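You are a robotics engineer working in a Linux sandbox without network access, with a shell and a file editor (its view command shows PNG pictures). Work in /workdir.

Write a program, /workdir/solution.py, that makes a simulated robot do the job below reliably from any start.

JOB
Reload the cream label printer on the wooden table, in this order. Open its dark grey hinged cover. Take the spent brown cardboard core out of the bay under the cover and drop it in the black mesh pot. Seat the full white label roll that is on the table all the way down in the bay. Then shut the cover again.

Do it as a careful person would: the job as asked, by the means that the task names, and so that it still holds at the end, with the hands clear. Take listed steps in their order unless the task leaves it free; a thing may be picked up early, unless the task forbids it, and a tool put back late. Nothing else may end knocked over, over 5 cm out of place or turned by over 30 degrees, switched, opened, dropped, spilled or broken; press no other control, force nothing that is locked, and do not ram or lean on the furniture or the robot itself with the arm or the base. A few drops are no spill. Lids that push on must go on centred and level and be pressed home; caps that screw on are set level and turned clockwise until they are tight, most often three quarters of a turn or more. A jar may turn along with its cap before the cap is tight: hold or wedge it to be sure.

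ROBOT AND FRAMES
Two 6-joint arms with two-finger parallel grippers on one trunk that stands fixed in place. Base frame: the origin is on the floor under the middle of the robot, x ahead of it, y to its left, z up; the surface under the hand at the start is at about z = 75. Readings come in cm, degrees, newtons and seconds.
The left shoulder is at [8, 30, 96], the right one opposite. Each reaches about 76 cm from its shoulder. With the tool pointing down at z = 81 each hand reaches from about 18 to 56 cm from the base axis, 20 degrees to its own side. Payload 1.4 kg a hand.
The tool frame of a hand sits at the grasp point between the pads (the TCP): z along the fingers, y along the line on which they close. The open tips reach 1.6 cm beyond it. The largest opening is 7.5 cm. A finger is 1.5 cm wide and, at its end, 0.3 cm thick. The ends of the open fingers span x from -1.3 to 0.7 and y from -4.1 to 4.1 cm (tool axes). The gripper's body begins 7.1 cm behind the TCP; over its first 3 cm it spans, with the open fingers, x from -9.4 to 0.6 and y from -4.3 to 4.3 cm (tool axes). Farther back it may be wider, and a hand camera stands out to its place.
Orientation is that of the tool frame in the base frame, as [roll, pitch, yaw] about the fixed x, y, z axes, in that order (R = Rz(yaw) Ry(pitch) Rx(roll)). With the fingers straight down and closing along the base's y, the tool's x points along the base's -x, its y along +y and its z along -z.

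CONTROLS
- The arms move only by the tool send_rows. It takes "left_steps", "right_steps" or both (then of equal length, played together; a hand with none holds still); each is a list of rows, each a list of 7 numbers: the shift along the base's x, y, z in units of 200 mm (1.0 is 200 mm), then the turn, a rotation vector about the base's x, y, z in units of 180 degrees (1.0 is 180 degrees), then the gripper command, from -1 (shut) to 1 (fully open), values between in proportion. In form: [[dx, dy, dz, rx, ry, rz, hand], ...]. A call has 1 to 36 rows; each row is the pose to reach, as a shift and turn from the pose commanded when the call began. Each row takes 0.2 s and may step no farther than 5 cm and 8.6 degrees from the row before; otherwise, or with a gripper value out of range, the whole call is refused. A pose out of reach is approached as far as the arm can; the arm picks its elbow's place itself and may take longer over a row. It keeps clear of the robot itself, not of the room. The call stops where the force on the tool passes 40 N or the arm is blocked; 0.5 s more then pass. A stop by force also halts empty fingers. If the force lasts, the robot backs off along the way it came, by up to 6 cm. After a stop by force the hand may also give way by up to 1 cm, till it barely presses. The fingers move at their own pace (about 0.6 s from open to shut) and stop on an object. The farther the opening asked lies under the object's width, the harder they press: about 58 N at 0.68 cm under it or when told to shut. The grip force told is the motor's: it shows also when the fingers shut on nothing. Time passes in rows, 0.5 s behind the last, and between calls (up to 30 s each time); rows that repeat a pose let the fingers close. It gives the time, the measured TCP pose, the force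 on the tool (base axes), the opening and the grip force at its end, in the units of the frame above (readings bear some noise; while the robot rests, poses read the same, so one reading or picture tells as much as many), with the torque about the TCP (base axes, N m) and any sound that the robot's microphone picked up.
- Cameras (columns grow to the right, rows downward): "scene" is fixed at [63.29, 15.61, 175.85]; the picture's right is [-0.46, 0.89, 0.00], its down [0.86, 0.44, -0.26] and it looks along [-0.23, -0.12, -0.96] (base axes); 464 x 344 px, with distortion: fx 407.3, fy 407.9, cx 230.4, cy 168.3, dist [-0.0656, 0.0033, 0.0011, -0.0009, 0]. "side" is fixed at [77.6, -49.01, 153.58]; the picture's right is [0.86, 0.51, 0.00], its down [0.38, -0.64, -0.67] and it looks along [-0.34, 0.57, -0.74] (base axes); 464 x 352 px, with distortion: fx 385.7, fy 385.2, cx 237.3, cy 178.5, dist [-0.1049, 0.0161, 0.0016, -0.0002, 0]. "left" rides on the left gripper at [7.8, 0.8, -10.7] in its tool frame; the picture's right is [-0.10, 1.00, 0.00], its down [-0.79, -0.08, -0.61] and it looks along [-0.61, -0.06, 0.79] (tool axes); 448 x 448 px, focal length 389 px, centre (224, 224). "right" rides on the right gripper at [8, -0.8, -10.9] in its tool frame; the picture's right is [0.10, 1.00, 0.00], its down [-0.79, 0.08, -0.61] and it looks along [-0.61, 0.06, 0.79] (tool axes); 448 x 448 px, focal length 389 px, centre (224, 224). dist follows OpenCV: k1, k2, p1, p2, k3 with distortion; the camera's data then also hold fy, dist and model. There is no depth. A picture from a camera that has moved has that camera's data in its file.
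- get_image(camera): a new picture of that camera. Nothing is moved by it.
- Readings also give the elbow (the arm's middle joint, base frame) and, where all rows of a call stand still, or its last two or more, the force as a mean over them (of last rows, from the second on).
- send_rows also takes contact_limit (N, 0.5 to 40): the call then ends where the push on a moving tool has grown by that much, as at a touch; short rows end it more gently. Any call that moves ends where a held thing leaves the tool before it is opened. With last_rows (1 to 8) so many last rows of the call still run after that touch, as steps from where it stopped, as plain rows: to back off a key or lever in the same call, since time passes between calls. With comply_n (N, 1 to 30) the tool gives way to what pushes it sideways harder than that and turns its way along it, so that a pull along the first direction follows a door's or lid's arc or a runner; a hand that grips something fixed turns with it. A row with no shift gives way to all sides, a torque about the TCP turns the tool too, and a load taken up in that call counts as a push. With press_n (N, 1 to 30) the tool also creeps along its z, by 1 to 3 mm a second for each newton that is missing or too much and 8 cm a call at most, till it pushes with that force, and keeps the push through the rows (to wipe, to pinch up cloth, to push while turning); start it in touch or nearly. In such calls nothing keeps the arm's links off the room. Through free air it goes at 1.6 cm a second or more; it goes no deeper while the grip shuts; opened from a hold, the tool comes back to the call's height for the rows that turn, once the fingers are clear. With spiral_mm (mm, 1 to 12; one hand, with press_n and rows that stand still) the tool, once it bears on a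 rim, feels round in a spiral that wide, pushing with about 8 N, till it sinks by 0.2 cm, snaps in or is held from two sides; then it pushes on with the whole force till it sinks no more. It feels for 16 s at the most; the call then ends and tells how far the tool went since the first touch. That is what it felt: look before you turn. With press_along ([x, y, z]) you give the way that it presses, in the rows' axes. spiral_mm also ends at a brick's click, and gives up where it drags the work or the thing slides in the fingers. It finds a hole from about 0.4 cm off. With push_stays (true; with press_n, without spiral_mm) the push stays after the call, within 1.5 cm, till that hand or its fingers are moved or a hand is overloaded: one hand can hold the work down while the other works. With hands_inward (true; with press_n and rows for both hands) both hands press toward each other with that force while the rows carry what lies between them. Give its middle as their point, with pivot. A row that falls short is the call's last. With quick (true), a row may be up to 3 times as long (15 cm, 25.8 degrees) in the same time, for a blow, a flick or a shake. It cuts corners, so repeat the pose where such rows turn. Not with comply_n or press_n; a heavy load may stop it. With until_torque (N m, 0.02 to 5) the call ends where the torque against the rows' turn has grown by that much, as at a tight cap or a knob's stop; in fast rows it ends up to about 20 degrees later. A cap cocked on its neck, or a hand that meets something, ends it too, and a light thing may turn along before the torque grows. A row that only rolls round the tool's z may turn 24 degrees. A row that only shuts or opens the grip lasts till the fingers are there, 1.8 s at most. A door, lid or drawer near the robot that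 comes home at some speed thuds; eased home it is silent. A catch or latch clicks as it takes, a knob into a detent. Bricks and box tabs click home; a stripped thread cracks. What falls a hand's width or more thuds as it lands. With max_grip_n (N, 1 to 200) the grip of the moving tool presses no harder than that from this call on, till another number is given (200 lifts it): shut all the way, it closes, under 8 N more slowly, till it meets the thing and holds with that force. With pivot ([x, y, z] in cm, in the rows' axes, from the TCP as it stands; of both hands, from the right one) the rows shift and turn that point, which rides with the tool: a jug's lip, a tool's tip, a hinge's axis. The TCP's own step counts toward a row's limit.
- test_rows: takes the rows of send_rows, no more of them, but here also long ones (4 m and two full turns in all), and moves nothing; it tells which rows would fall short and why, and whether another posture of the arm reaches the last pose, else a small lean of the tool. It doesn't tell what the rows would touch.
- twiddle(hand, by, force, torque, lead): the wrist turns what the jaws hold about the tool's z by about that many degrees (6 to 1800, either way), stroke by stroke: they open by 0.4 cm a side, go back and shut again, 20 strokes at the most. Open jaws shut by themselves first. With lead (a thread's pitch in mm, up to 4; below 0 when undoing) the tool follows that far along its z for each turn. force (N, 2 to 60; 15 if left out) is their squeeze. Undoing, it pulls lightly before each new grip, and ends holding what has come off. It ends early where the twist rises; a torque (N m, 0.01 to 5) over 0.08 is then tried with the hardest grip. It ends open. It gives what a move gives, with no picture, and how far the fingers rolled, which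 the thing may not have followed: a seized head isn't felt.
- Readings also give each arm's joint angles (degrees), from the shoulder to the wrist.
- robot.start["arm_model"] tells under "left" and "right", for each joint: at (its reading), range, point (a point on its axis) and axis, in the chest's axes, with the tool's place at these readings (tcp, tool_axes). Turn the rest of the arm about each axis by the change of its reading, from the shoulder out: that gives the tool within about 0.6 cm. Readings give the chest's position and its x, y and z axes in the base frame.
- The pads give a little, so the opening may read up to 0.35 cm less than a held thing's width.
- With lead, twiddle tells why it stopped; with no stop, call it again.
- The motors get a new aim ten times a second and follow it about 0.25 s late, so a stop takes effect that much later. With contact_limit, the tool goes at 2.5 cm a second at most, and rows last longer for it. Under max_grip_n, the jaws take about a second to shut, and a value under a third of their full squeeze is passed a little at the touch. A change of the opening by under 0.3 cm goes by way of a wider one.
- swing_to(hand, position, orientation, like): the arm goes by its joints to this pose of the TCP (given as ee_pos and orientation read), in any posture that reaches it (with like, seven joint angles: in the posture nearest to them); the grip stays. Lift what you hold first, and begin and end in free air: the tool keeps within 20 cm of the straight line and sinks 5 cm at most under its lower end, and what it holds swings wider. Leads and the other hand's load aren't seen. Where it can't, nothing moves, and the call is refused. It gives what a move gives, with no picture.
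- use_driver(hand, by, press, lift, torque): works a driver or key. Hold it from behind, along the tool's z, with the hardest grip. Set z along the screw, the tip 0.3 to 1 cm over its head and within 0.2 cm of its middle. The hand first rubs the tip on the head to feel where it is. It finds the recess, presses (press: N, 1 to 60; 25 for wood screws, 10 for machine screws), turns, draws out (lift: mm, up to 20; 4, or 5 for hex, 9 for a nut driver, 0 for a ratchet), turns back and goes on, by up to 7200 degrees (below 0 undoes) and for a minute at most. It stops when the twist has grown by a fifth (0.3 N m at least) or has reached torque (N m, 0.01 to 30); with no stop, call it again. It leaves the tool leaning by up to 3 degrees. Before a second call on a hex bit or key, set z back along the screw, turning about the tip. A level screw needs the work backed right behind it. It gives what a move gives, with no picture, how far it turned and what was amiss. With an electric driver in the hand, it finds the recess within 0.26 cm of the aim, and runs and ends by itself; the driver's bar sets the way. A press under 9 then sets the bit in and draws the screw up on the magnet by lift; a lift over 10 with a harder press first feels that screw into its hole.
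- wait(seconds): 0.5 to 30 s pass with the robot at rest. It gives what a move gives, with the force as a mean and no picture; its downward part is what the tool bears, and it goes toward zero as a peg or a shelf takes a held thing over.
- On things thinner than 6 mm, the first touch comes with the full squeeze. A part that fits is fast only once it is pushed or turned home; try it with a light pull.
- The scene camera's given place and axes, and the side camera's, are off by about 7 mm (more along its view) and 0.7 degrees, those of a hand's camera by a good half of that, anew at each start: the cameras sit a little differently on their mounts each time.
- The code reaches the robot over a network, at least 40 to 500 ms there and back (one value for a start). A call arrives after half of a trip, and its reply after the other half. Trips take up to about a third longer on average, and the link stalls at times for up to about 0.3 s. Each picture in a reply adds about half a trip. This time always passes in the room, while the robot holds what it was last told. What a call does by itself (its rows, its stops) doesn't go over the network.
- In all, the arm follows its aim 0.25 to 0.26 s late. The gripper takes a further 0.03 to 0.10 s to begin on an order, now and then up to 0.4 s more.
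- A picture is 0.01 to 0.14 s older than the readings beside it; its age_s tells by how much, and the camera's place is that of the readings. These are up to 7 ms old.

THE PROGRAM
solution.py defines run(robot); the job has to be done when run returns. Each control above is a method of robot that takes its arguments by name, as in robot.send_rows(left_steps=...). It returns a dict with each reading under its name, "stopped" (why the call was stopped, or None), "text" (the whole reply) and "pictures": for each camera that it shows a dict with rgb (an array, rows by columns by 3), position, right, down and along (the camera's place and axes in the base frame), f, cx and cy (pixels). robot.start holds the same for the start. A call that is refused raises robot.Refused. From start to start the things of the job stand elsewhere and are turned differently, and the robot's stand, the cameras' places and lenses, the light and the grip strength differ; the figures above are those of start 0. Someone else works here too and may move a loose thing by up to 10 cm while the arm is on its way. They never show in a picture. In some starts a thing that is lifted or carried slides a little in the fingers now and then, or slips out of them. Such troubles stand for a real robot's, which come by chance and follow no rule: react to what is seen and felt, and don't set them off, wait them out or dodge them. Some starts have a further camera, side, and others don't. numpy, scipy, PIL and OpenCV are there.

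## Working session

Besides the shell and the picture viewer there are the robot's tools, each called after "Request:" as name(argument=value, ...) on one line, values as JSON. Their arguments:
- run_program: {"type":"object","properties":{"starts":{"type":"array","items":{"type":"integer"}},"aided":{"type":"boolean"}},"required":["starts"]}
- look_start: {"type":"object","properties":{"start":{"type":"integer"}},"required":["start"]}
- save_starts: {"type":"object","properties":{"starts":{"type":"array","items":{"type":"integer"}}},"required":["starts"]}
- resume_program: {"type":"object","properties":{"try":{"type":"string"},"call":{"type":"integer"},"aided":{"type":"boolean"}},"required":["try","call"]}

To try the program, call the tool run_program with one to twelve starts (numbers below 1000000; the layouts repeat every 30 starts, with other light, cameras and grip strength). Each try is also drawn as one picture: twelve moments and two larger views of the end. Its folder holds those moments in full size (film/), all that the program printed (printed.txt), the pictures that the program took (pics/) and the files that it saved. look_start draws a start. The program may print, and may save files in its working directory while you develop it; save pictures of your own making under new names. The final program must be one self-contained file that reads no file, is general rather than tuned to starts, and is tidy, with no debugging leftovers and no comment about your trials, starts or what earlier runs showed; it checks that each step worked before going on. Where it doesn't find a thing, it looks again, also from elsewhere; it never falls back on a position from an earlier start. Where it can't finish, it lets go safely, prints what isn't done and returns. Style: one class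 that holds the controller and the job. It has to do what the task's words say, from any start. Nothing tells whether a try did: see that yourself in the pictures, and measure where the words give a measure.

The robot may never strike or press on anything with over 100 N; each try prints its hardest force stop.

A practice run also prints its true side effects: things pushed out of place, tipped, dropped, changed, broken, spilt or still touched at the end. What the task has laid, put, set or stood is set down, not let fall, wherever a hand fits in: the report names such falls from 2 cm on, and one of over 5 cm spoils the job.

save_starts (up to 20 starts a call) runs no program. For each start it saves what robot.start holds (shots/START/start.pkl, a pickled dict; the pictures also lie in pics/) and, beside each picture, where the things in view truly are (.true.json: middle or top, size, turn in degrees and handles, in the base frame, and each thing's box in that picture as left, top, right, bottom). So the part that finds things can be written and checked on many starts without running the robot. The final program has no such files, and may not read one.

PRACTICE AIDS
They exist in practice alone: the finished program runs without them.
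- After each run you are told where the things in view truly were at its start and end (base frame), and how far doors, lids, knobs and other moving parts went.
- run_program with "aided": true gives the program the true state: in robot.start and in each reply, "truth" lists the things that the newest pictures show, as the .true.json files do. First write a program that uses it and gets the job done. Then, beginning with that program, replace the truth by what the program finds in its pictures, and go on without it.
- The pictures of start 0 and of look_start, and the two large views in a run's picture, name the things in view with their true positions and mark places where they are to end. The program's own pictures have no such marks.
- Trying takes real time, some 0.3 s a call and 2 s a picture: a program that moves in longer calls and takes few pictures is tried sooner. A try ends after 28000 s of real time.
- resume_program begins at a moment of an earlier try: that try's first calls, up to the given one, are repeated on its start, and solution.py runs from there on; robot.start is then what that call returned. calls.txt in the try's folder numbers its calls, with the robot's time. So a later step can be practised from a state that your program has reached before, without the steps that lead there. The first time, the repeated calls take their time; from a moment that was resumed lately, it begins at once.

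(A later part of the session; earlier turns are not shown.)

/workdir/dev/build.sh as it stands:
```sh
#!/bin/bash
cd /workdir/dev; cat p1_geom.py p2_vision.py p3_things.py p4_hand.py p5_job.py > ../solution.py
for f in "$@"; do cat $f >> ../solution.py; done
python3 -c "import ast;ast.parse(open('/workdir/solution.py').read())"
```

```bash
cd /workdir/dev; cat p5_job.py
```

```text
# ---------------------------------------------------------------- controller and job

HANDS = {'left': 1, 'right': -1}
AREA = (22, -50), (74, 50)      # where on the table things are looked for
SEEN = 0.55                     # the share of its outline by which a thing counts as seen
GRIP_DEPTH = {'core': 1.3, 'roll': 1.1}
GRIP_FORCE = {'core': 25, 'roll': 45}


class Trouble(Exception):
    """A step could not be done."""


class Reloader:
    """Steers both arms and does the job. Poses are those of the pad, as the cameras see them."""

    def __init__(self, robot):
        self.robot = robot
        self.reading = robot.start
        self.fixed_cameras = [name for name in ('scene', 'side') if name in robot.start['pictures']]
        self.camera_shift = {}
        self.links, self.aim, self.opening, self.camera = {}, {}, {}, {}
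        self.shift, self.skew, self.lag = ({hand: np.zeros(3) for hand in HANDS} for _ in range(3))
        for hand in HANDS:
            self.links[hand] = arm_links(robot.start['arm_model'][hand], np.array(robot.start['chest position']))
            self.aim[hand] = self.read_pose(hand)
            self.opening[hand] = FULL_OPENING
        self.printer = None
        self.cover = 0.0
        self.things = {}
        self.held = {}
        self.clutter = []

    # ------------------------------------------------------------ poses and moves

    def read_pose(self, hand):
        axes = Rotation.from_euler('xyz', self.reading[hand + '_orientation'], degrees=True).as_matrix()
        return np.array(self.reading[hand + '_ee_pos'], float), axes

    def pose(self, hand):
        tcp, axes = self.read_pose(hand)
        axes = turn(self.skew[hand]) @ axes
        return tcp + self.shift[hand] + axes @ PAD, axes

    def as_read(self, hand, pad, axes):
        return pad - axes @ PAD - self.shift[hand], turn(-self.skew[hand]) @ axes

    def slack(self, hand, pad, axes):
        return reach_slack(self.links[hand], *self.as_read(hand, pad, axes))

    def reachable(self, hand, spot, axes, point=np.zeros(3)):
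        """The pose that puts a point of the hand on the spot, leaning more than asked only if it must."""
        for extra in range(0, 50):
            leaned = axes @ turn([0, -extra, 0])
            if self.slack(hand, spot - leaned @ point, leaned) >= 0:
                return spot - leaned @ point, leaned
        raise Trouble(f'the {hand} hand does not reach {spot.round()}')

    def play(self, hand, poses, **options):
        """Sends poses (as read) as rows. False if the robot stopped on the way."""
        grip = 2 * self.opening[hand] / FULL_OPENING - 1
        for first in range(0, len(poses), 36):
            part, (tcp, axes) = poses[first:first + 36], self.aim[hand]
            rows = [[*((p - tcp) / 20).tolist(), *(turn_of(a @ axes.T) / 180).tolist(), grip] for p, a in part]
            self.reading = self.robot.send_rows(**{hand + '_steps': rows}, **options)
            self.aim[hand] = part[-1]
            if self.reading['stopped']:
                self.aim[hand], self.lag[hand] = self.read_pose(hand), np.zeros(3)
                return False
        return True

    def move(self, hand, way, step=2.5, **options):
        """Moves in straight lines through poses, by at most `step` a row."""
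        poses, (tcp, axes) = [], self.aim[hand]
        for pose in way:
            goal, goal_axes = self.as_read(hand, *pose)
            goal = goal + self.lag[hand]
            swing = turn_of(goal_axes @ axes.T)
            count = int(max(np.linalg.norm(goal - tcp) / step, np.linalg.norm(swing) / min(7.0, 4 * step))) + 1
            poses += [(tcp + (goal - tcp) * k / count, turn(swing * k / count) @ axes) for k in range(1, count + 1)]
            tcp, axes = goal, goal_axes
        return self.play(hand, poses + poses[-1:], **options)

    def travel(self, hand, way, step=2.5):
        """A move through free air."""
        self.lag[hand] = np.zeros(3)
        if not self.move(hand, way, step):
            raise Trouble(f'the {hand} arm was stopped: {self.reading["stopped"]}')

    def settle(self, hand, pad, axes, within=0.15, step=1.0, tries=5):
        """Goes to a pose and leads the soft arm until it is there. Gives what is left to go."""
        for _ in range(tries):
            if not self.move(hand, [(pad, axes)], step):
                break
            error = pad - self.pose(hand)[0]
            if np.linalg.norm(error) < within:
                break
            self.lag[hand] = np.clip(self.lag[hand] + 0.75 * error, (-0.8, -0.8, -1.5), (0.8, 0.8, 2.5))
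        return pad - self.pose(hand)[0]

    def set_opening(self, hand, opening):
        self.opening[hand] = opening
        self.play(hand, [self.aim[hand]] * 2, max_grip_n=200)

    def grip(self, hand, force):
        """Shuts the fingers with that force and gives the opening at which they come to rest."""
        self.opening[hand] = 0.0
        for _ in range(6):
            before = self.reading[hand + '_opening']
            self.play(hand, [self.aim[hand]] * 3, max_grip_n=force)
            if abs(self.reading[hand + '_opening'] - before) < 0.05:
                break
        return self.reading[hand + '_opening']

    def bearing(self, hand, spot):
        return np.degrees(np.arctan2(*(spot - self.links[hand].base)[1::-1]))

    def park(self, hand):
        """Lifts the hand and swings it out to its own side, out of the cameras' way."""
        side, (pad, axes) = HANDS[hand], self.pose(hand)
        home = self.links[hand].base * (1, 1, 0) + vec(18, 17 * side, TABLE + 25)
        lifted = vec(min(pad[0], 42), pad[1], max(pad[2], TABLE + 23))
        self.travel(hand, [self.reachable(hand, vec(*pad[:2], lifted[2]), axes), self.reachable(hand, lifted, axes),
                           self.reachable(hand, home, tool_axes(43 * side, 20))], 3.5)

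    def grip_costs(self, hand, pads, opening, obstacles, headings, leans):
        """For each heading and lean, how cramped the hand is at the places that pads(forward) lists."""
        points, room = hand_hull(opening, self.camera[hand][0])
        costs = np.zeros((len(headings), len(leans)))
        for i, heading in enumerate(headings):
            spots = pads(turn([0, 0, heading])[:, 0])
            for j, lean in enumerate(leans):
                axes = tool_axes(heading, lean)
                hull = np.array(spots)[:, None] + points @ axes.T
                gap = np.min([distances(solid, hull) for solid in obstacles] + [hull[..., 2] - TABLE], 0)
                slack = min(self.slack(hand, spot, axes) for spot in spots)
                costs[i, j] = ((np.maximum(room - gap, 0) ** 2).max(0).sum() + 0.1 * max(0, 2 - slack) ** 2
                               + 20 * max(0, -slack) + ((heading - self.bearing(hand, spots[0])) / 80) ** 2
                               + ((lean - 25) / 40) ** 2)
        return costs

    # ------------------------------------------------------------ looking

    def in_printer(self, x, y, z):
        return self.printer[1] + self.printer[0] @ vec(x, y, z)

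    def on_cover(self, angle, point):
        axes, origin = cover_frame(self.printer, angle)
        return origin + axes @ point

    def facing(self):
        return turn_of(self.printer[0])[2]

    def solids(self, *leave_out):
        """Everything that is known to be on the table, but for what is named."""
        solids = [] if 'printer' in leave_out else printer_solids(self.printer, self.cover)
        for name, frame in self.things.items():
            if name not in leave_out:
                solids += thing_solids(name, frame)
        return solids

    def picture(self, camera):
        return self.robot.get_image(camera=camera)['pictures'][camera]

    def fixed_view(self, camera):
        view = make_view(self.picture(camera))
        return view._replace(position=view.position + self.camera_shift.get(camera, 0))

    def calibrate(self, hand, picture):
        """Finds the hand camera's true place on the gripper from the fingers in its picture."""
        view, (tcp, axes) = make_view(picture), self.read_pose(hand)
        view = view._replace(position=axes.T @ (view.position - tcp), axes=view.axes @ axes)
        offset, seen = camera_offset(view, self.reading[hand + '_opening'])
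        if hand not in self.camera or seen > self.camera[hand][2]:
            self.camera[hand] = view.position + offset, view.axes, seen

    def hand_view(self, hand):
        """A new picture of the hand's camera, as a view in tool axes."""
        view = make_view(self.picture(hand))._replace(position=self.camera[hand][0], axes=self.camera[hand][1])
        return view._replace(mask=hand_mask(view, self.reading[hand + '_opening']))

    def placed(self, hand, view, shift, skew):
        """A view in tool axes as it stands in the room, and the solids of what the hand holds."""
        tcp, axes = self.read_pose(hand)
        tcp, axes = tcp + shift, turn(skew) @ axes
        load = []
        if hand in self.held:
            name, (own, top) = self.held[hand]
            load = untraced(thing_solids(name, (axes @ own, tcp + axes @ top)))
        return view._replace(position=tcp + axes @ view.position, axes=view.axes @ axes.T), load

    def look_at_printer(self, hand, view, cover_spread=0.5):
        """Corrects the hand's pose and the cover's angle by the printer. False if it is not seen."""
        others = untraced(self.solids('printer'))

        def scene(x):
            placed, load = self.placed(hand, view, x[:3], x[3:6])
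            return placed, printer_solids(self.printer, x[6]) + others + load

        x, seen = fit(scene, [*self.shift[hand], *self.skew[hand], self.cover], [0.7] * 3 + [2.5] * 3 + [cover_spread])
        if seen > SEEN:
            self.shift[hand], self.skew[hand], self.cover = x[:3], x[3:6], x[6]
        return seen > SEEN

    def look_at_thing(self, hand, view, name, spread=0.8, tilt=2.5):
        """Corrects a standing thing's place and the hand's height and tilt. False if it is not seen."""
        others, (axes, top) = untraced(self.solids(name)), self.things[name]

        def scene(x):
            placed, load = self.placed(hand, view, vec(*self.shift[hand][:2], x[2]), vec(*x[3:], self.skew[hand][2]))
            return placed, thing_solids(name, (axes, vec(*x[:2], top[2]))) + others + load

        x, seen = fit(scene, [*top[:2], self.shift[hand][2], *self.skew[hand][:2]],
                      [spread, spread, min(spread, 0.6), tilt, tilt])
        if seen > SEEN:
            self.things[name] = axes, vec(*x[:2], top[2])
            self.shift[hand], self.skew[hand] = vec(*self.shift[hand][:2], x[2]), vec(*x[3:], self.skew[hand][2])
        return seen > SEEN

    def look_at_load(self, hand, view):
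        """Measures how the held thing sits in the fingers. False if it is not seen there."""
        name, (own, top) = self.held[hand]

        def frame(x):
            return turn([x[3], x[4], 0]) @ own, x[:3]

        x, seen = fit(lambda x: (view, thing_solids(name, frame(x))), [*top, 0, 0], [0.5, 0.15, 0.5, 1, 5])
        if seen > 0.4:
            self.held[hand] = name, frame(x)
        return seen > 0.4

    def find_standing(self, view, name):
        """Searches a view for the upright thing: the share of it that is seen, and its frame."""
        others = untraced(self.solids(name))

        def frame(x, y):
            return EYE, vec(x, y, TABLE + LENGTH[name])

        best = 0.0, None
        for _, spot in search(view, lambda x, y: thing_solids(name, frame(x, y)), *AREA):
            if min(distances(solid, vec(*spot, TABLE + 1)) for solid in others) > RADIUS[name] - 1:
                x, seen = fit(lambda x: (view, thing_solids(name, frame(*x)) + others), spot, (0.6, 0.6))
                best = max(best, (seen, frame(*x)), key=lambda found: found[0])
        return best

    def locate(self, name):
        """Finds the roll or the pot with the fixed cameras."""
        for camera in self.camera_shift:
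            seen, frame = self.find_standing(self.fixed_view(camera), name)
            if seen > 0.68:
                self.things[name] = frame
                return
        raise Trouble(f'the {name} is not to be seen')

    def find_clutter(self, view):
        """Yellow things, such as a roll of tape, as room that the hands keep out of."""
        colours, places = colour_map(view, TABLE + 8, *AREA)
        red, green, blue = np.moveaxis(colours, -1, 0)
        yellow = (green > 0.84 * red) & (blue < 0.4 * green) & (green > 40)
        count, labels = cv2.connectedComponents(cv2.morphologyEx(yellow.astype(np.uint8), cv2.MORPH_OPEN, np.ones((3, 3))))
        for label in range(1, count):
            spots = places[labels == label]
            if len(spots) > 40:
                self.clutter.append(box((EYE, np.zeros(3)), (*spots.min(0)[:2] - 0.5, TABLE),
                                        (*spots.max(0)[:2] + 0.5, TABLE + 12), 'wood'))

    def survey(self):
        for hand in HANDS:
            self.calibrate(hand, self.robot.start['pictures'][hand])
        for hand in HANDS:
            self.park(hand)
            if self.camera[hand][2] < 0.95:
                self.calibrate(hand, self.picture(hand))
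        for camera in self.fixed_cameras:
            view = self.fixed_view(camera)
            frame = find_printer(view, *AREA)
            if frame is not None:
                if self.printer is None:
                    self.printer = frame[0], vec(*frame[1][:2], TABLE)
                    self.find_clutter(view)
                self.camera_shift[camera] = self.printer[1] - frame[1]
        if self.printer is None:
            raise Trouble('the printer is not to be seen')
        for name in ('roll', 'pot'):
            self.locate(name)

    def sight_printer(self, hand, pad, axes, cover_spread=0.5):
        """Looks at the printer from a pose and, failing that, from a little farther off."""
        for away in (vec(0, 0, 0), vec(-2, 0, 2), vec(-4, 2 * HANDS[hand], 3)):
            self.travel(hand, [self.reachable(hand, pad + self.printer[0] @ away, axes)])
            if self.look_at_printer(hand, self.hand_view(hand), cover_spread):
                return
        raise Trouble(f'the {hand} camera does not make out the printer')

    # ------------------------------------------------------------ the cover

    def lift_cover(self, hand):
        """Pinches the ends of the tab and raises the cover far enough for a finger to get under."""
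        grip_point = TAB + vec(-0.1, 0, 0.65)
        axes = self.reachable(hand, self.on_cover(self.cover + 14, grip_point), tool_axes(self.facing(), 20))[1]
        self.set_opening(hand, 6.6)
        self.sight_printer(hand, self.on_cover(self.cover, grip_point) + 2.5 * UP, axes, 2)
        start = self.cover if self.cover > 3 else 0.0
        spot = self.on_cover(start, grip_point)
        self.settle(hand, spot + 0.7 * UP, axes, 0.2)
        self.look_at_printer(hand, self.hand_view(hand))
        self.settle(hand, spot, axes, 0.12, 0.4)
        if abs(self.grip(hand, 14) - TAB_WIDTH) < 0.5:
            self.lag[hand] = 0.4 * UP
            self.move(hand, [self.reachable(hand, self.on_cover(angle, TAB) + (spot - self.on_cover(start, TAB)), axes)
                             for angle in np.arange(start + 3, 29, 3)], 0.8)
            self.cover = 26.0
        self.set_opening(hand, 6.6)
        pad, axes = self.pose(hand)
        self.travel(hand, [self.reachable(hand, pad + self.printer[0] @ vec(-0.5, 0, 2), axes)], 1)

    def push_cover_open(self, hand):
        """Sets the shut fingers under the raised cover and swings it back."""
        def at(angle, radius=11.0):
            lean = np.interp(angle, (20, 100), (50, 58))
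            return self.reachable(hand, self.on_cover(angle, vec(-radius, 0, -1.3)), tool_axes(self.facing(), lean))

        start = max(self.cover - 9, 17.0)
        self.set_opening(hand, 0.3)
        self.travel(hand, [at(start + 8, 17.5), at(start, 15.5)])
        self.settle(hand, *at(start, 15.5), 0.4)
        self.move(hand, [at(angle) for angle in np.linspace(start, 100, 22)], 1.0)
        self.settle(hand, *at(103), 0.25, 0.4, 3)
        self.cover = 102.0
        self.travel(hand, [at(80)])

    def open_cover(self):
        hand = 'left'
        axes = tool_axes(self.facing(), 25)
        self.sight_printer(hand, self.in_printer(-12, 0, RIM + 11), axes, 2)
        for _ in range(4):
            if self.cover < 20:
                self.lift_cover(hand)
                self.sight_printer(hand, self.in_printer(-11, 0, RIM + 11), axes, 12)
            if self.cover >= 20:
                self.push_cover_open(hand)
                self.set_opening(hand, FULL_OPENING)
                self.sight_printer(hand, self.in_printer(-8, 6, RIM + 10), tool_axes(self.facing() - 25, 30), 6)
            if self.cover > 97:
                self.park(hand)
                return
        raise Trouble('the cover does not open')

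    # ------------------------------------------------------------ carrying

    def take(self, hand, name):
        """Shuts the fingers on the thing. True if they hold it."""
        if abs(self.grip(hand, GRIP_FORCE[name]) - 2 * RADIUS[name]) > 0.5:
            return False
        (own, top), (pad, axes) = self.things.pop(name), self.pose(hand)
        self.held[hand] = name, (axes.T @ own, (axes.T @ (top - pad) + PAD) * (1, 0, 1))
        return True

    def carrying(self, hand, foot, heading):
        """The pose in which the held thing hangs upright, if reach allows, with its foot at that place."""
        name, (own, top) = self.held[hand]
        lean = np.degrees(np.arctan2(-own[0, 2], -own[2, 2]))
        return self.reachable(hand, foot + 2 * UP, tool_axes(heading, lean), top - own[:, 2] * (LENGTH[name] - 2) - PAD)

    def foot(self, hand):
        name, (own, top) = self.held[hand]
        pad, axes = self.pose(hand)
        return pad + axes @ (top - own[:, 2] * LENGTH[name] - PAD)

    def check_hold(self, hand):
        name = self.held[hand][0]
        if self.reading[hand + '_opening'] < 2 * RADIUS[name] - 0.8:
            del self.held[hand]
            raise Trouble(f'the {name} has slipped out of the fingers')

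    def carry(self, hand, way, step=1.5):
        """Takes the held thing's foot through places, each given with the hand's heading."""
        self.move(hand, [self.carrying(hand, foot, heading) for foot, heading in way], step)
        self.check_hold(hand)

    def let_go(self, hand, opening):
        name, (own, top) = self.held.pop(hand)
        pad, axes = self.pose(hand)
        self.things[name] = axes @ own, pad + axes @ (top - PAD)
        self.set_opening(hand, opening)

    # ------------------------------------------------------------ the core

    def take_core(self, hand):
        self.things['core'] = EYE, self.in_printer(0, 0, BAY_FLOOR + LENGTH['core'])
        self.sight_printer(hand, self.in_printer(-8, 6 * HANDS[hand], RIM + 10),
                           tool_axes(self.facing() - 30 * HANDS[hand], 30), 2)
        self.set_opening(hand, 5.4)
        headings, leans = self.facing() - HANDS[hand] * np.arange(0, 71, 5), np.arange(18, 48, 2)
        spot = self.things['core'][1] - GRIP_DEPTH['core'] * UP
        costs = self.grip_costs(hand, lambda _: [spot, spot + 2 * UP], 5.4, self.solids('core'), headings, leans)
        i, j = np.unravel_index(costs.argmin(), costs.shape)
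        axes, back = tool_axes(headings[i], leans[j]), turn([0, 0, headings[i]])[:, 0]
        self.sight_printer(hand, spot - 2 * back + 6 * UP, axes)
        for height in (3.3, 1.6):
            self.settle(hand, *self.reachable(hand, self.things['core'][1] + (height - GRIP_DEPTH['core']) * UP, axes), 0.25)
            view = self.hand_view(hand)
            self.look_at_printer(hand, view)
            if not self.look_at_thing(hand, view, 'core', 0.5, 0.3):
                raise Trouble('the core is not to be seen')
        self.settle(hand, self.things['core'][1] - GRIP_DEPTH['core'] * UP, axes, 0.15, 0.6)
        if not self.take(hand, 'core'):
            raise Trouble('the core was missed')
        return headings[i]

    def remove_core(self):
        hand = 'right'
        heading = self.take_core(hand)
        foot, height = self.foot(hand), TABLE + RIM + 2.2
        self.lag[hand] = 0.5 * UP
        self.carry(hand, [(vec(*foot[:2], z), heading) for z in np.linspace(foot[2] + 1, height, 5)], 1.0)
        self.look_at_load(hand, self.hand_view(hand))
        pot = self.things['pot'][1]
        over = self.bearing(hand, pot)
        forward = turn([0, 0, over])[:, 0]
        self.carry(hand, [(self.in_printer(-4, 0, height - TABLE), heading),
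                          (self.in_printer(-4, 11 * HANDS[hand], height - TABLE), heading),
                          (vec(*pot[:2], height) - 7 * forward, over)])
        view = self.hand_view(hand)
        self.look_at_load(hand, view)
        if not self.look_at_thing(hand, view, 'pot', 1.2):
            raise Trouble('the pot is not to be seen')
        for z in (LENGTH['pot'] + 1.5, 6, 1.8):
            self.settle(hand, *self.carrying(hand, vec(*self.things['pot'][1][:2], TABLE + z), over), 0.3)
            self.check_hold(hand)
            self.look_at_thing(hand, self.hand_view(hand), 'pot', 0.5, 1)
        self.let_go(hand, 4.2)
        pad, axes = self.pose(hand)
        self.travel(hand, [self.reachable(hand, pad + 6 * UP, axes)], 1)
        self.hand_view(hand)
        del self.things['core']
        self.park(hand)

    # ------------------------------------------------------------ the roll

    def take_roll(self, hand):
        self.locate('roll')
        drop = GRIP_DEPTH['roll'] * UP
        spot, seat = self.things['roll'][1] - drop, self.in_printer(0, 0, BAY_FLOOR + LENGTH['roll']) - drop
        obstacles, leans = self.solids('roll') + self.clutter, np.arange(18, 48, 2)
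        headings = self.bearing(hand, spot) + np.arange(-60, 61, 5)
        costs = self.grip_costs(hand, lambda forward: [spot, spot - 3.5 * forward], FULL_OPENING, obstacles, headings, leans)
        bay_headings = self.facing() - HANDS[hand] * np.arange(0, 61, 5)
        bay_costs = self.grip_costs(hand, lambda _: [seat, seat + 2 * UP], FULL_OPENING, obstacles, bay_headings, leans)
        j = (costs.min(0) + bay_costs.min(0)).argmin()
        heading = headings[costs[:, j].argmin()]
        axes, forward = tool_axes(heading, leans[j]), turn([0, 0, heading])[:, 0]
        self.set_opening(hand, FULL_OPENING)
        self.travel(hand, [self.reachable(hand, spot - 6 * forward + 14 * UP, axes),
                           self.reachable(hand, spot - 4.5 * forward + 7 * UP, axes)])
        for back, up in ((3.5, 3), (3.5, 0), (1.8, 0), (0, 0)):
            if not self.look_at_thing(hand, self.hand_view(hand), 'roll', 1.0 if up else 0.4, 2.5 if up else 1):
                raise Trouble('the roll is not to be seen')
            self.settle(hand, self.things['roll'][1] - drop - back * forward + up * UP, axes, 0.3 if up else 0.12, 0.6)
        self.look_at_thing(hand, self.hand_view(hand), 'roll', 0.4, 1)
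        if not self.take(hand, 'roll'):
            raise Trouble('the roll was missed')
        return heading, bay_headings[bay_costs[:, j].argmin()]

    def load_roll(self):
        hand = 'left'
        heading, bay_heading = self.take_roll(hand)
        foot, height = self.foot(hand), RIM + 2.2
        self.lag[hand] = 1.0 * UP
        self.carry(hand, [(vec(*foot[:2], z), heading) for z in np.linspace(foot[2] + 1, TABLE + height, 5)], 1.0)
        self.look_at_load(hand, self.hand_view(hand))
        x, y, _ = self.printer[0].T @ (foot - self.printer[1])
        self.carry(hand, [(self.in_printer(min(x, -4), y, height), heading), (self.in_printer(-4, 4, height), bay_heading)])
        for z in (height - 0.8, RIM - 2, BAY_FLOOR + 2):
            view = self.hand_view(hand)
            self.look_at_load(hand, view)
            self.look_at_printer(hand, view)
            self.settle(hand, *self.carrying(hand, self.in_printer(0, 0, z), bay_heading), 0.25, 0.8)
            self.check_hold(hand)
        view = self.hand_view(hand)
        self.look_at_load(hand, view)
        self.look_at_printer(hand, view)
        self.settle(hand, *self.carrying(hand, self.in_printer(0, 0, BAY_FLOOR - 0.3), bay_heading), 0.15, 0.4, 4)
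        self.let_go(hand, FULL_OPENING)
        pad, axes = self.pose(hand)
        self.move(hand, [self.reachable(hand, pad + 2 * UP, axes), self.reachable(hand, pad + 5 * UP, axes)], 0.6)
        self.sight_printer(hand, pad + self.printer[0] @ vec(-4, 2, 8), axes)

    # ------------------------------------------------------------ shutting

    def shut_cover(self):
        hand = 'left'
        side = HANDS[hand]

        def at(angle, above, aside=4.8):
            heading = self.facing() - side * np.interp(angle, (0, 70), (45, 65))
            lean = np.interp(angle, (10, 80), (35, 75))
            return self.reachable(hand, self.on_cover(angle, vec(-9.5, side * aside, above)), tool_axes(heading, lean))

        self.set_opening(hand, 0.3)
        start = self.cover
        front = self.reachable(hand, self.in_printer(-2, 13 * side, RIM + 13), at(start, 3)[1])
        self.travel(hand, [front, at(start, 0, 12), at(start, 3.2, 10), at(start, 3.2)], 2)
        self.move(hand, [at(angle, 1.6) for angle in np.linspace(start, 12, 20)], 1.0)
        self.move(hand, [at(angle, 1.4) for angle in np.linspace(10, 0, 10)], 0.3)
        self.settle(hand, *at(0, 1.25), 0.15, 0.2, 4)
        self.travel(hand, [at(0, 6)], 1)
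        self.cover = 0.0
        self.set_opening(hand, FULL_OPENING)
        self.sight_printer(hand, self.in_printer(-9, 5, RIM + 7), tool_axes(self.facing() - 25, 30), 5)
        self.park(hand)

    def run(self):
        steps = [('finding the things', self.survey), ('opening the cover', self.open_cover),
                 ('dropping the core in the pot', self.remove_core), ('seating the roll', self.load_roll),
                 ('shutting the cover', self.shut_cover)]
        for k, (_, step) in enumerate(steps):
            try:
                step()
            except (Trouble, self.robot.Refused) as trouble:
                print(f'Stopped: {trouble}. Not done: ' + ', '.join(name for name, _ in steps[k:]) + '.')
                return
        print('The printer is reloaded and its cover is shut.')


def run(robot):
    Reloader(robot).run()
```

```bash
cd /workdir/dev; cat dbg.py lib.py mont.py; ls /workdir/runs
```

```text
# ======== development logging (not part of the final program)
import pickle, sys, time, traceback
np.set_printoptions(precision=2, suppress=True, linewidth=200)
_LOG = open('log.txt', 'w'); _S = {'n': 0, 'fit': None, 'truth': {}, 'call': 0}
def _log(*a): print(*a, file=_LOG, flush=True)
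def _draw(view, solids, label):
    im = (np.clip(255 * (view.rgb / 255.) ** .7, 0, 255) * (.6 + .4 * view.mask[..., None])).astype(np.uint8)[..., ::-1].copy()
    e = find_edges(view, solids)
    if len(e.owner):
        px = project(view, place(solids, e.owner, e.local)); sup = edge_support(view, solids)[1]
        for p, s in zip(px, sup): cv2.circle(im, tuple((p * 8).astype(int).tolist()), 8, (0, int(255 * s), int(255 * (1 - s))), -1, cv2.LINE_AA, 3)
    if im.shape[0] == im.shape[1]: im = im[::-1, ::-1].copy()
    cv2.putText(im, label, (3, 14), 0, .45, (0, 255, 255), 1)
    return im
_fit = fit
def fit(scene, prior, spread):
    x, seen = _fit(scene, prior, spread)
    _S['n'] += 1; who = sys._getframe(1).f_code.co_name
    v, so = scene(x)
    _log(f'  fit{_S["n"]:03d} {who} seen {seen:.2f} n {len(edge_support(v, so)[1])} x', x, 'dx', x - np.array(prior))
    cv2.imwrite(f'f{_S["n"]:03d}_{who}.jpg', _draw(v, so, f'{_S["n"]} {who} {seen:.2f}'))
    return x, seen
class _Spy:
    def __init__(s, robot): s.r = robot; s.Refused = robot.Refused; s.start = robot.start
    def __getattr__(s, name):
        f = getattr(s.r, name)
        def g(**kw):
            rep = f(**kw); _S['call'] += 1
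            for t in rep.get('truth') or []:
                k = t['name']
                if k in ('label printer lid', 'label roll', 'spent label core', 'pen pot', 'label printer'):
                    v = t['now'] if 'now' in t else (tuple(t['centre']), t.get('tilt'))
                    if _S['truth'].get(k) != v: _log('      TRUTH', k, v); _S['truth'][k] = v
            if name == 'send_rows':
                h = 'left' if 'left_steps' in kw else 'right'
                extra = [l for l in rep['text'].split('\n') if not l.startswith(('left', 'right', 'time', 'chest'))]
                st = [fr.name for fr in traceback.extract_stack()[:-1] if fr.name not in ('play', 'move', 'run', 'g')][-2:]
                _log(f'c{_S["call"]} t{rep["time"]} {h[0]} {"/".join(st)} n{len(kw[h + "_steps"])}', rep[h + '_ee_pos'], rep[h + '_orientation'], 'F', rep[h + '_ft_force'], 'o', rep[h + '_opening'], rep[h + '_grip_force'], 'q4', rep[h + '_joint angles'][3], 'lag', _S['job'].lag[h], *extra)
                if rep['stopped'] or extra: print(f'c{_S["call"]}', st, rep['stopped'], extra)
            elif name == 'get_image':
                j = _S['job']; _log(f'c{_S["call"]} image {kw["camera"]}')
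                pickle.dump(dict(pic=rep['pictures'][kw['camera']], state={k: v for k, v in j.__dict__.items() if k not in ('robot', 'reading', 'links', 'clutter')}, reading={k: v for k, v in j.reading.items() if k not in ('pictures', 'truth')}, truth=rep.get('truth')), open(f's{_S["call"]:03d}_{kw["camera"]}.pkl', 'wb'))
            return rep
        return g
_Trouble_init = Trouble.__init__
def _ti(self, *a): _Trouble_init(self, *a); _log('TROUBLE', *a); print(f'c{_S["call"]} trouble:', *a)
Trouble.__init__ = _ti
def run(robot):
    job = _S['job'] = Reloader(_Spy(robot))
    job.run()
    _log('cover', job.cover, 'camera', {h: (c[0], c[2]) for h, c in job.camera.items()}, 'clutter', [(c.centre, c.half) for c in job.clutter])
import pickle,glob,json,os,sys,time
for _f in sorted(glob.glob('/workdir/dev/p[12345]_*.py')): exec(compile(open(_f).read(),_f,'exec'))
np.set_printoptions(precision=2,suppress=True,linewidth=190)
def load(f): return pickle.load(open(f,'rb'))
def rpy(o): return Rotation.from_euler('xyz',o,degrees=True).as_matrix()
def draw(view,solids,sc=1.5,label='',flip=True):
    im=np.clip(255*(view.rgb/255.)**.7,0,255)*(.6+.4*view.mask[...,None])
    im=cv2.resize(im.astype(np.uint8)[...,::-1],None,fx=sc,fy=sc,interpolation=cv2.INTER_CUBIC)
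    if solids:
        e=find_edges(view,solids);px=project(view,place(solids,e.owner,e.local));sup=edge_support(view,solids)[1]
        for p,s in zip(px,sup): cv2.circle(im,tuple(((p+.5)*sc*8-4).astype(int).tolist()),8,(0,int(255*s),int(255*(1-s))),-1,cv2.LINE_AA,3)
    if flip and im.shape[0]==im.shape[1]: im=im[::-1,::-1].copy()
    cv2.putText(im,label,(3,14),0,.45,(0,255,255),1)
    return im
def sheet(ims,cols,f='/workdir/dev/m.png'):
    H=max(i.shape[0] for i in ims);W=max(i.shape[1] for i in ims)
    ims=[cv2.copyMakeBorder(i,0,H-i.shape[0],0,W-i.shape[1],0) for i in ims]
    while len(ims)%cols: ims.append(0*ims[0])
    cv2.imwrite(f,np.vstack([np.hstack(ims[i:i+cols]) for i in range(0,len(ims),cols)]))
import sys,cv2,numpy as np
out=sys.argv[1]; cols=int(sys.argv[2]); sc=float(sys.argv[3]); fs=sys.argv[4:]
ims=[]
for f in fs:
    im=cv2.imread(f)
    im=np.clip(255*(im/255.)**0.7,0,255).astype(np.uint8)
    c=np.zeros((448,464,3),np.uint8)
    if im.shape[0]>448 or im.shape[1]>464:
        k=min(448/im.shape[0],464/im.shape[1]); im=cv2.resize(im,None,fx=k,fy=k,interpolation=cv2.INTER_AREA)[:448,:464]
    if im.shape[0]==im.shape[1]==448: im=im[::-1,::-1]
    c[:im.shape[0],:im.shape[1]]=im
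    c=cv2.resize(c,None,fx=sc,fy=sc,interpolation=cv2.INTER_CUBIC)
    cv2.putText(c,'/'.join(f.split('/')[1:])[-40:],(3,14),0,0.45,(0,255,255),1)
    ims.append(c)
while len(ims)%cols: ims.append(np.zeros_like(ims[0]))
cv2.imwrite(out,np.vstack([np.hstack(ims[i:i+cols]) for i in range(0,len(ims),cols)]))
003_start0
004_start0
005_start0
006_start0
007_start0
008_start1
```

```bash
cd /workdir/dev; ./build.sh dbg.py; wc -l ../solution.py
```

```text
1061 ../solution.py
```

Request:
run_program(starts=[0], aided=true)

```text
start 0: the program ran to its end; ended at 195 s after 134 calls; force stops 0; side effects: none; picture: runs/009_start0/film.png
truly, at the start (base frame, cm): label printer lid middle [53.1, 3.0, 85.9], turned to -0.0 degrees (shut 0.0, open 105.0); pen pot middle [41.7, -26.8, 79.9], turned 41.0 degrees; label roll middle [58.2, 28.6, 79.0], turned -86.0 degrees; packing tape roll middle [49.9, 41.1, 81.0], turned -89.0 degrees; print button middle [43.4, 7.2, 85.6], slid to -0.0 (shut 0.0, open 0.3); printer power switch middle [43.4, -1.4, 85.6], turned to 12.0 degrees (shut -12.0, open 12.0); label printer middle [45.2, 3.0, 80.2], turned -90.0 degrees; label printer cord middle [68.3, -9.9, 78.5]; flat adapter box lid middle [83.7, 31.6, 79.8], turned to -0.0 degrees (shut 0.0, open 170.0)
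truly, at the end (base frame, cm): label printer lid middle [53.1, 3.0, 85.9], turned to -0.0 degrees (shut 0.0, open 105.0); spent label core middle [42.2, -26.6, 79.4], turned -112.0 degrees; pen pot middle [41.7, -26.8, 79.9], turned 41.0 degrees; label roll middle [53.6, 2.1, 81.0], turned -160.0 degrees; packing tape roll middle [49.9, 41.1, 81.0], turned -89.0 degrees; free end of the full spare tape roll middle [32.4, 84.0, 98.4], turned to 0.0 degrees (shut -10.0, open 178.0); full spare tape roll middle [31.0, 90.0, 98.4], turned -90.0 degrees
truly, parts that move: label printer lid turns from 0 (shut) to 105 (open) degrees: -0 at the start, -0 to 103.9 on the way, -0 at the end; print button slides from 0 (shut) to 3 (open) mm: -0 at the start, -0 to -0 on the way, -0 at the end; printer power switch turns from -12 (shut) to 12 (open) degrees: 12 at the start, 12 to 12 on the way, 12 at the end; flat adapter box lid turns from 0 (shut) to 170 (open) degrees: -0 at the start, -0 to -0 on the way, -0 at the end; free end of the full spare tape roll turns from -10 (shut) to 178 (open) degrees: 0 at the start, 0 to 0 on the way, 0 at the end; gashed adapter box lid turns from 0 (shut) to 170 (open) degrees: -0 at the start, -0 to -0 on the way, -0 at the end; long box lid turns from 0 (shut) to 170 (open) degrees: -0 at the start, -0 to -0 on the way, -0 at the end; small flat box lid turns from 0 (shut) to 170 (open) degrees: -0 at the start, -0 to -0 on the way, -0 at the end
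c125 ['<module>', 'shut_cover'] None ['heard: click']
The printer is reloaded and its cover is shut.
```

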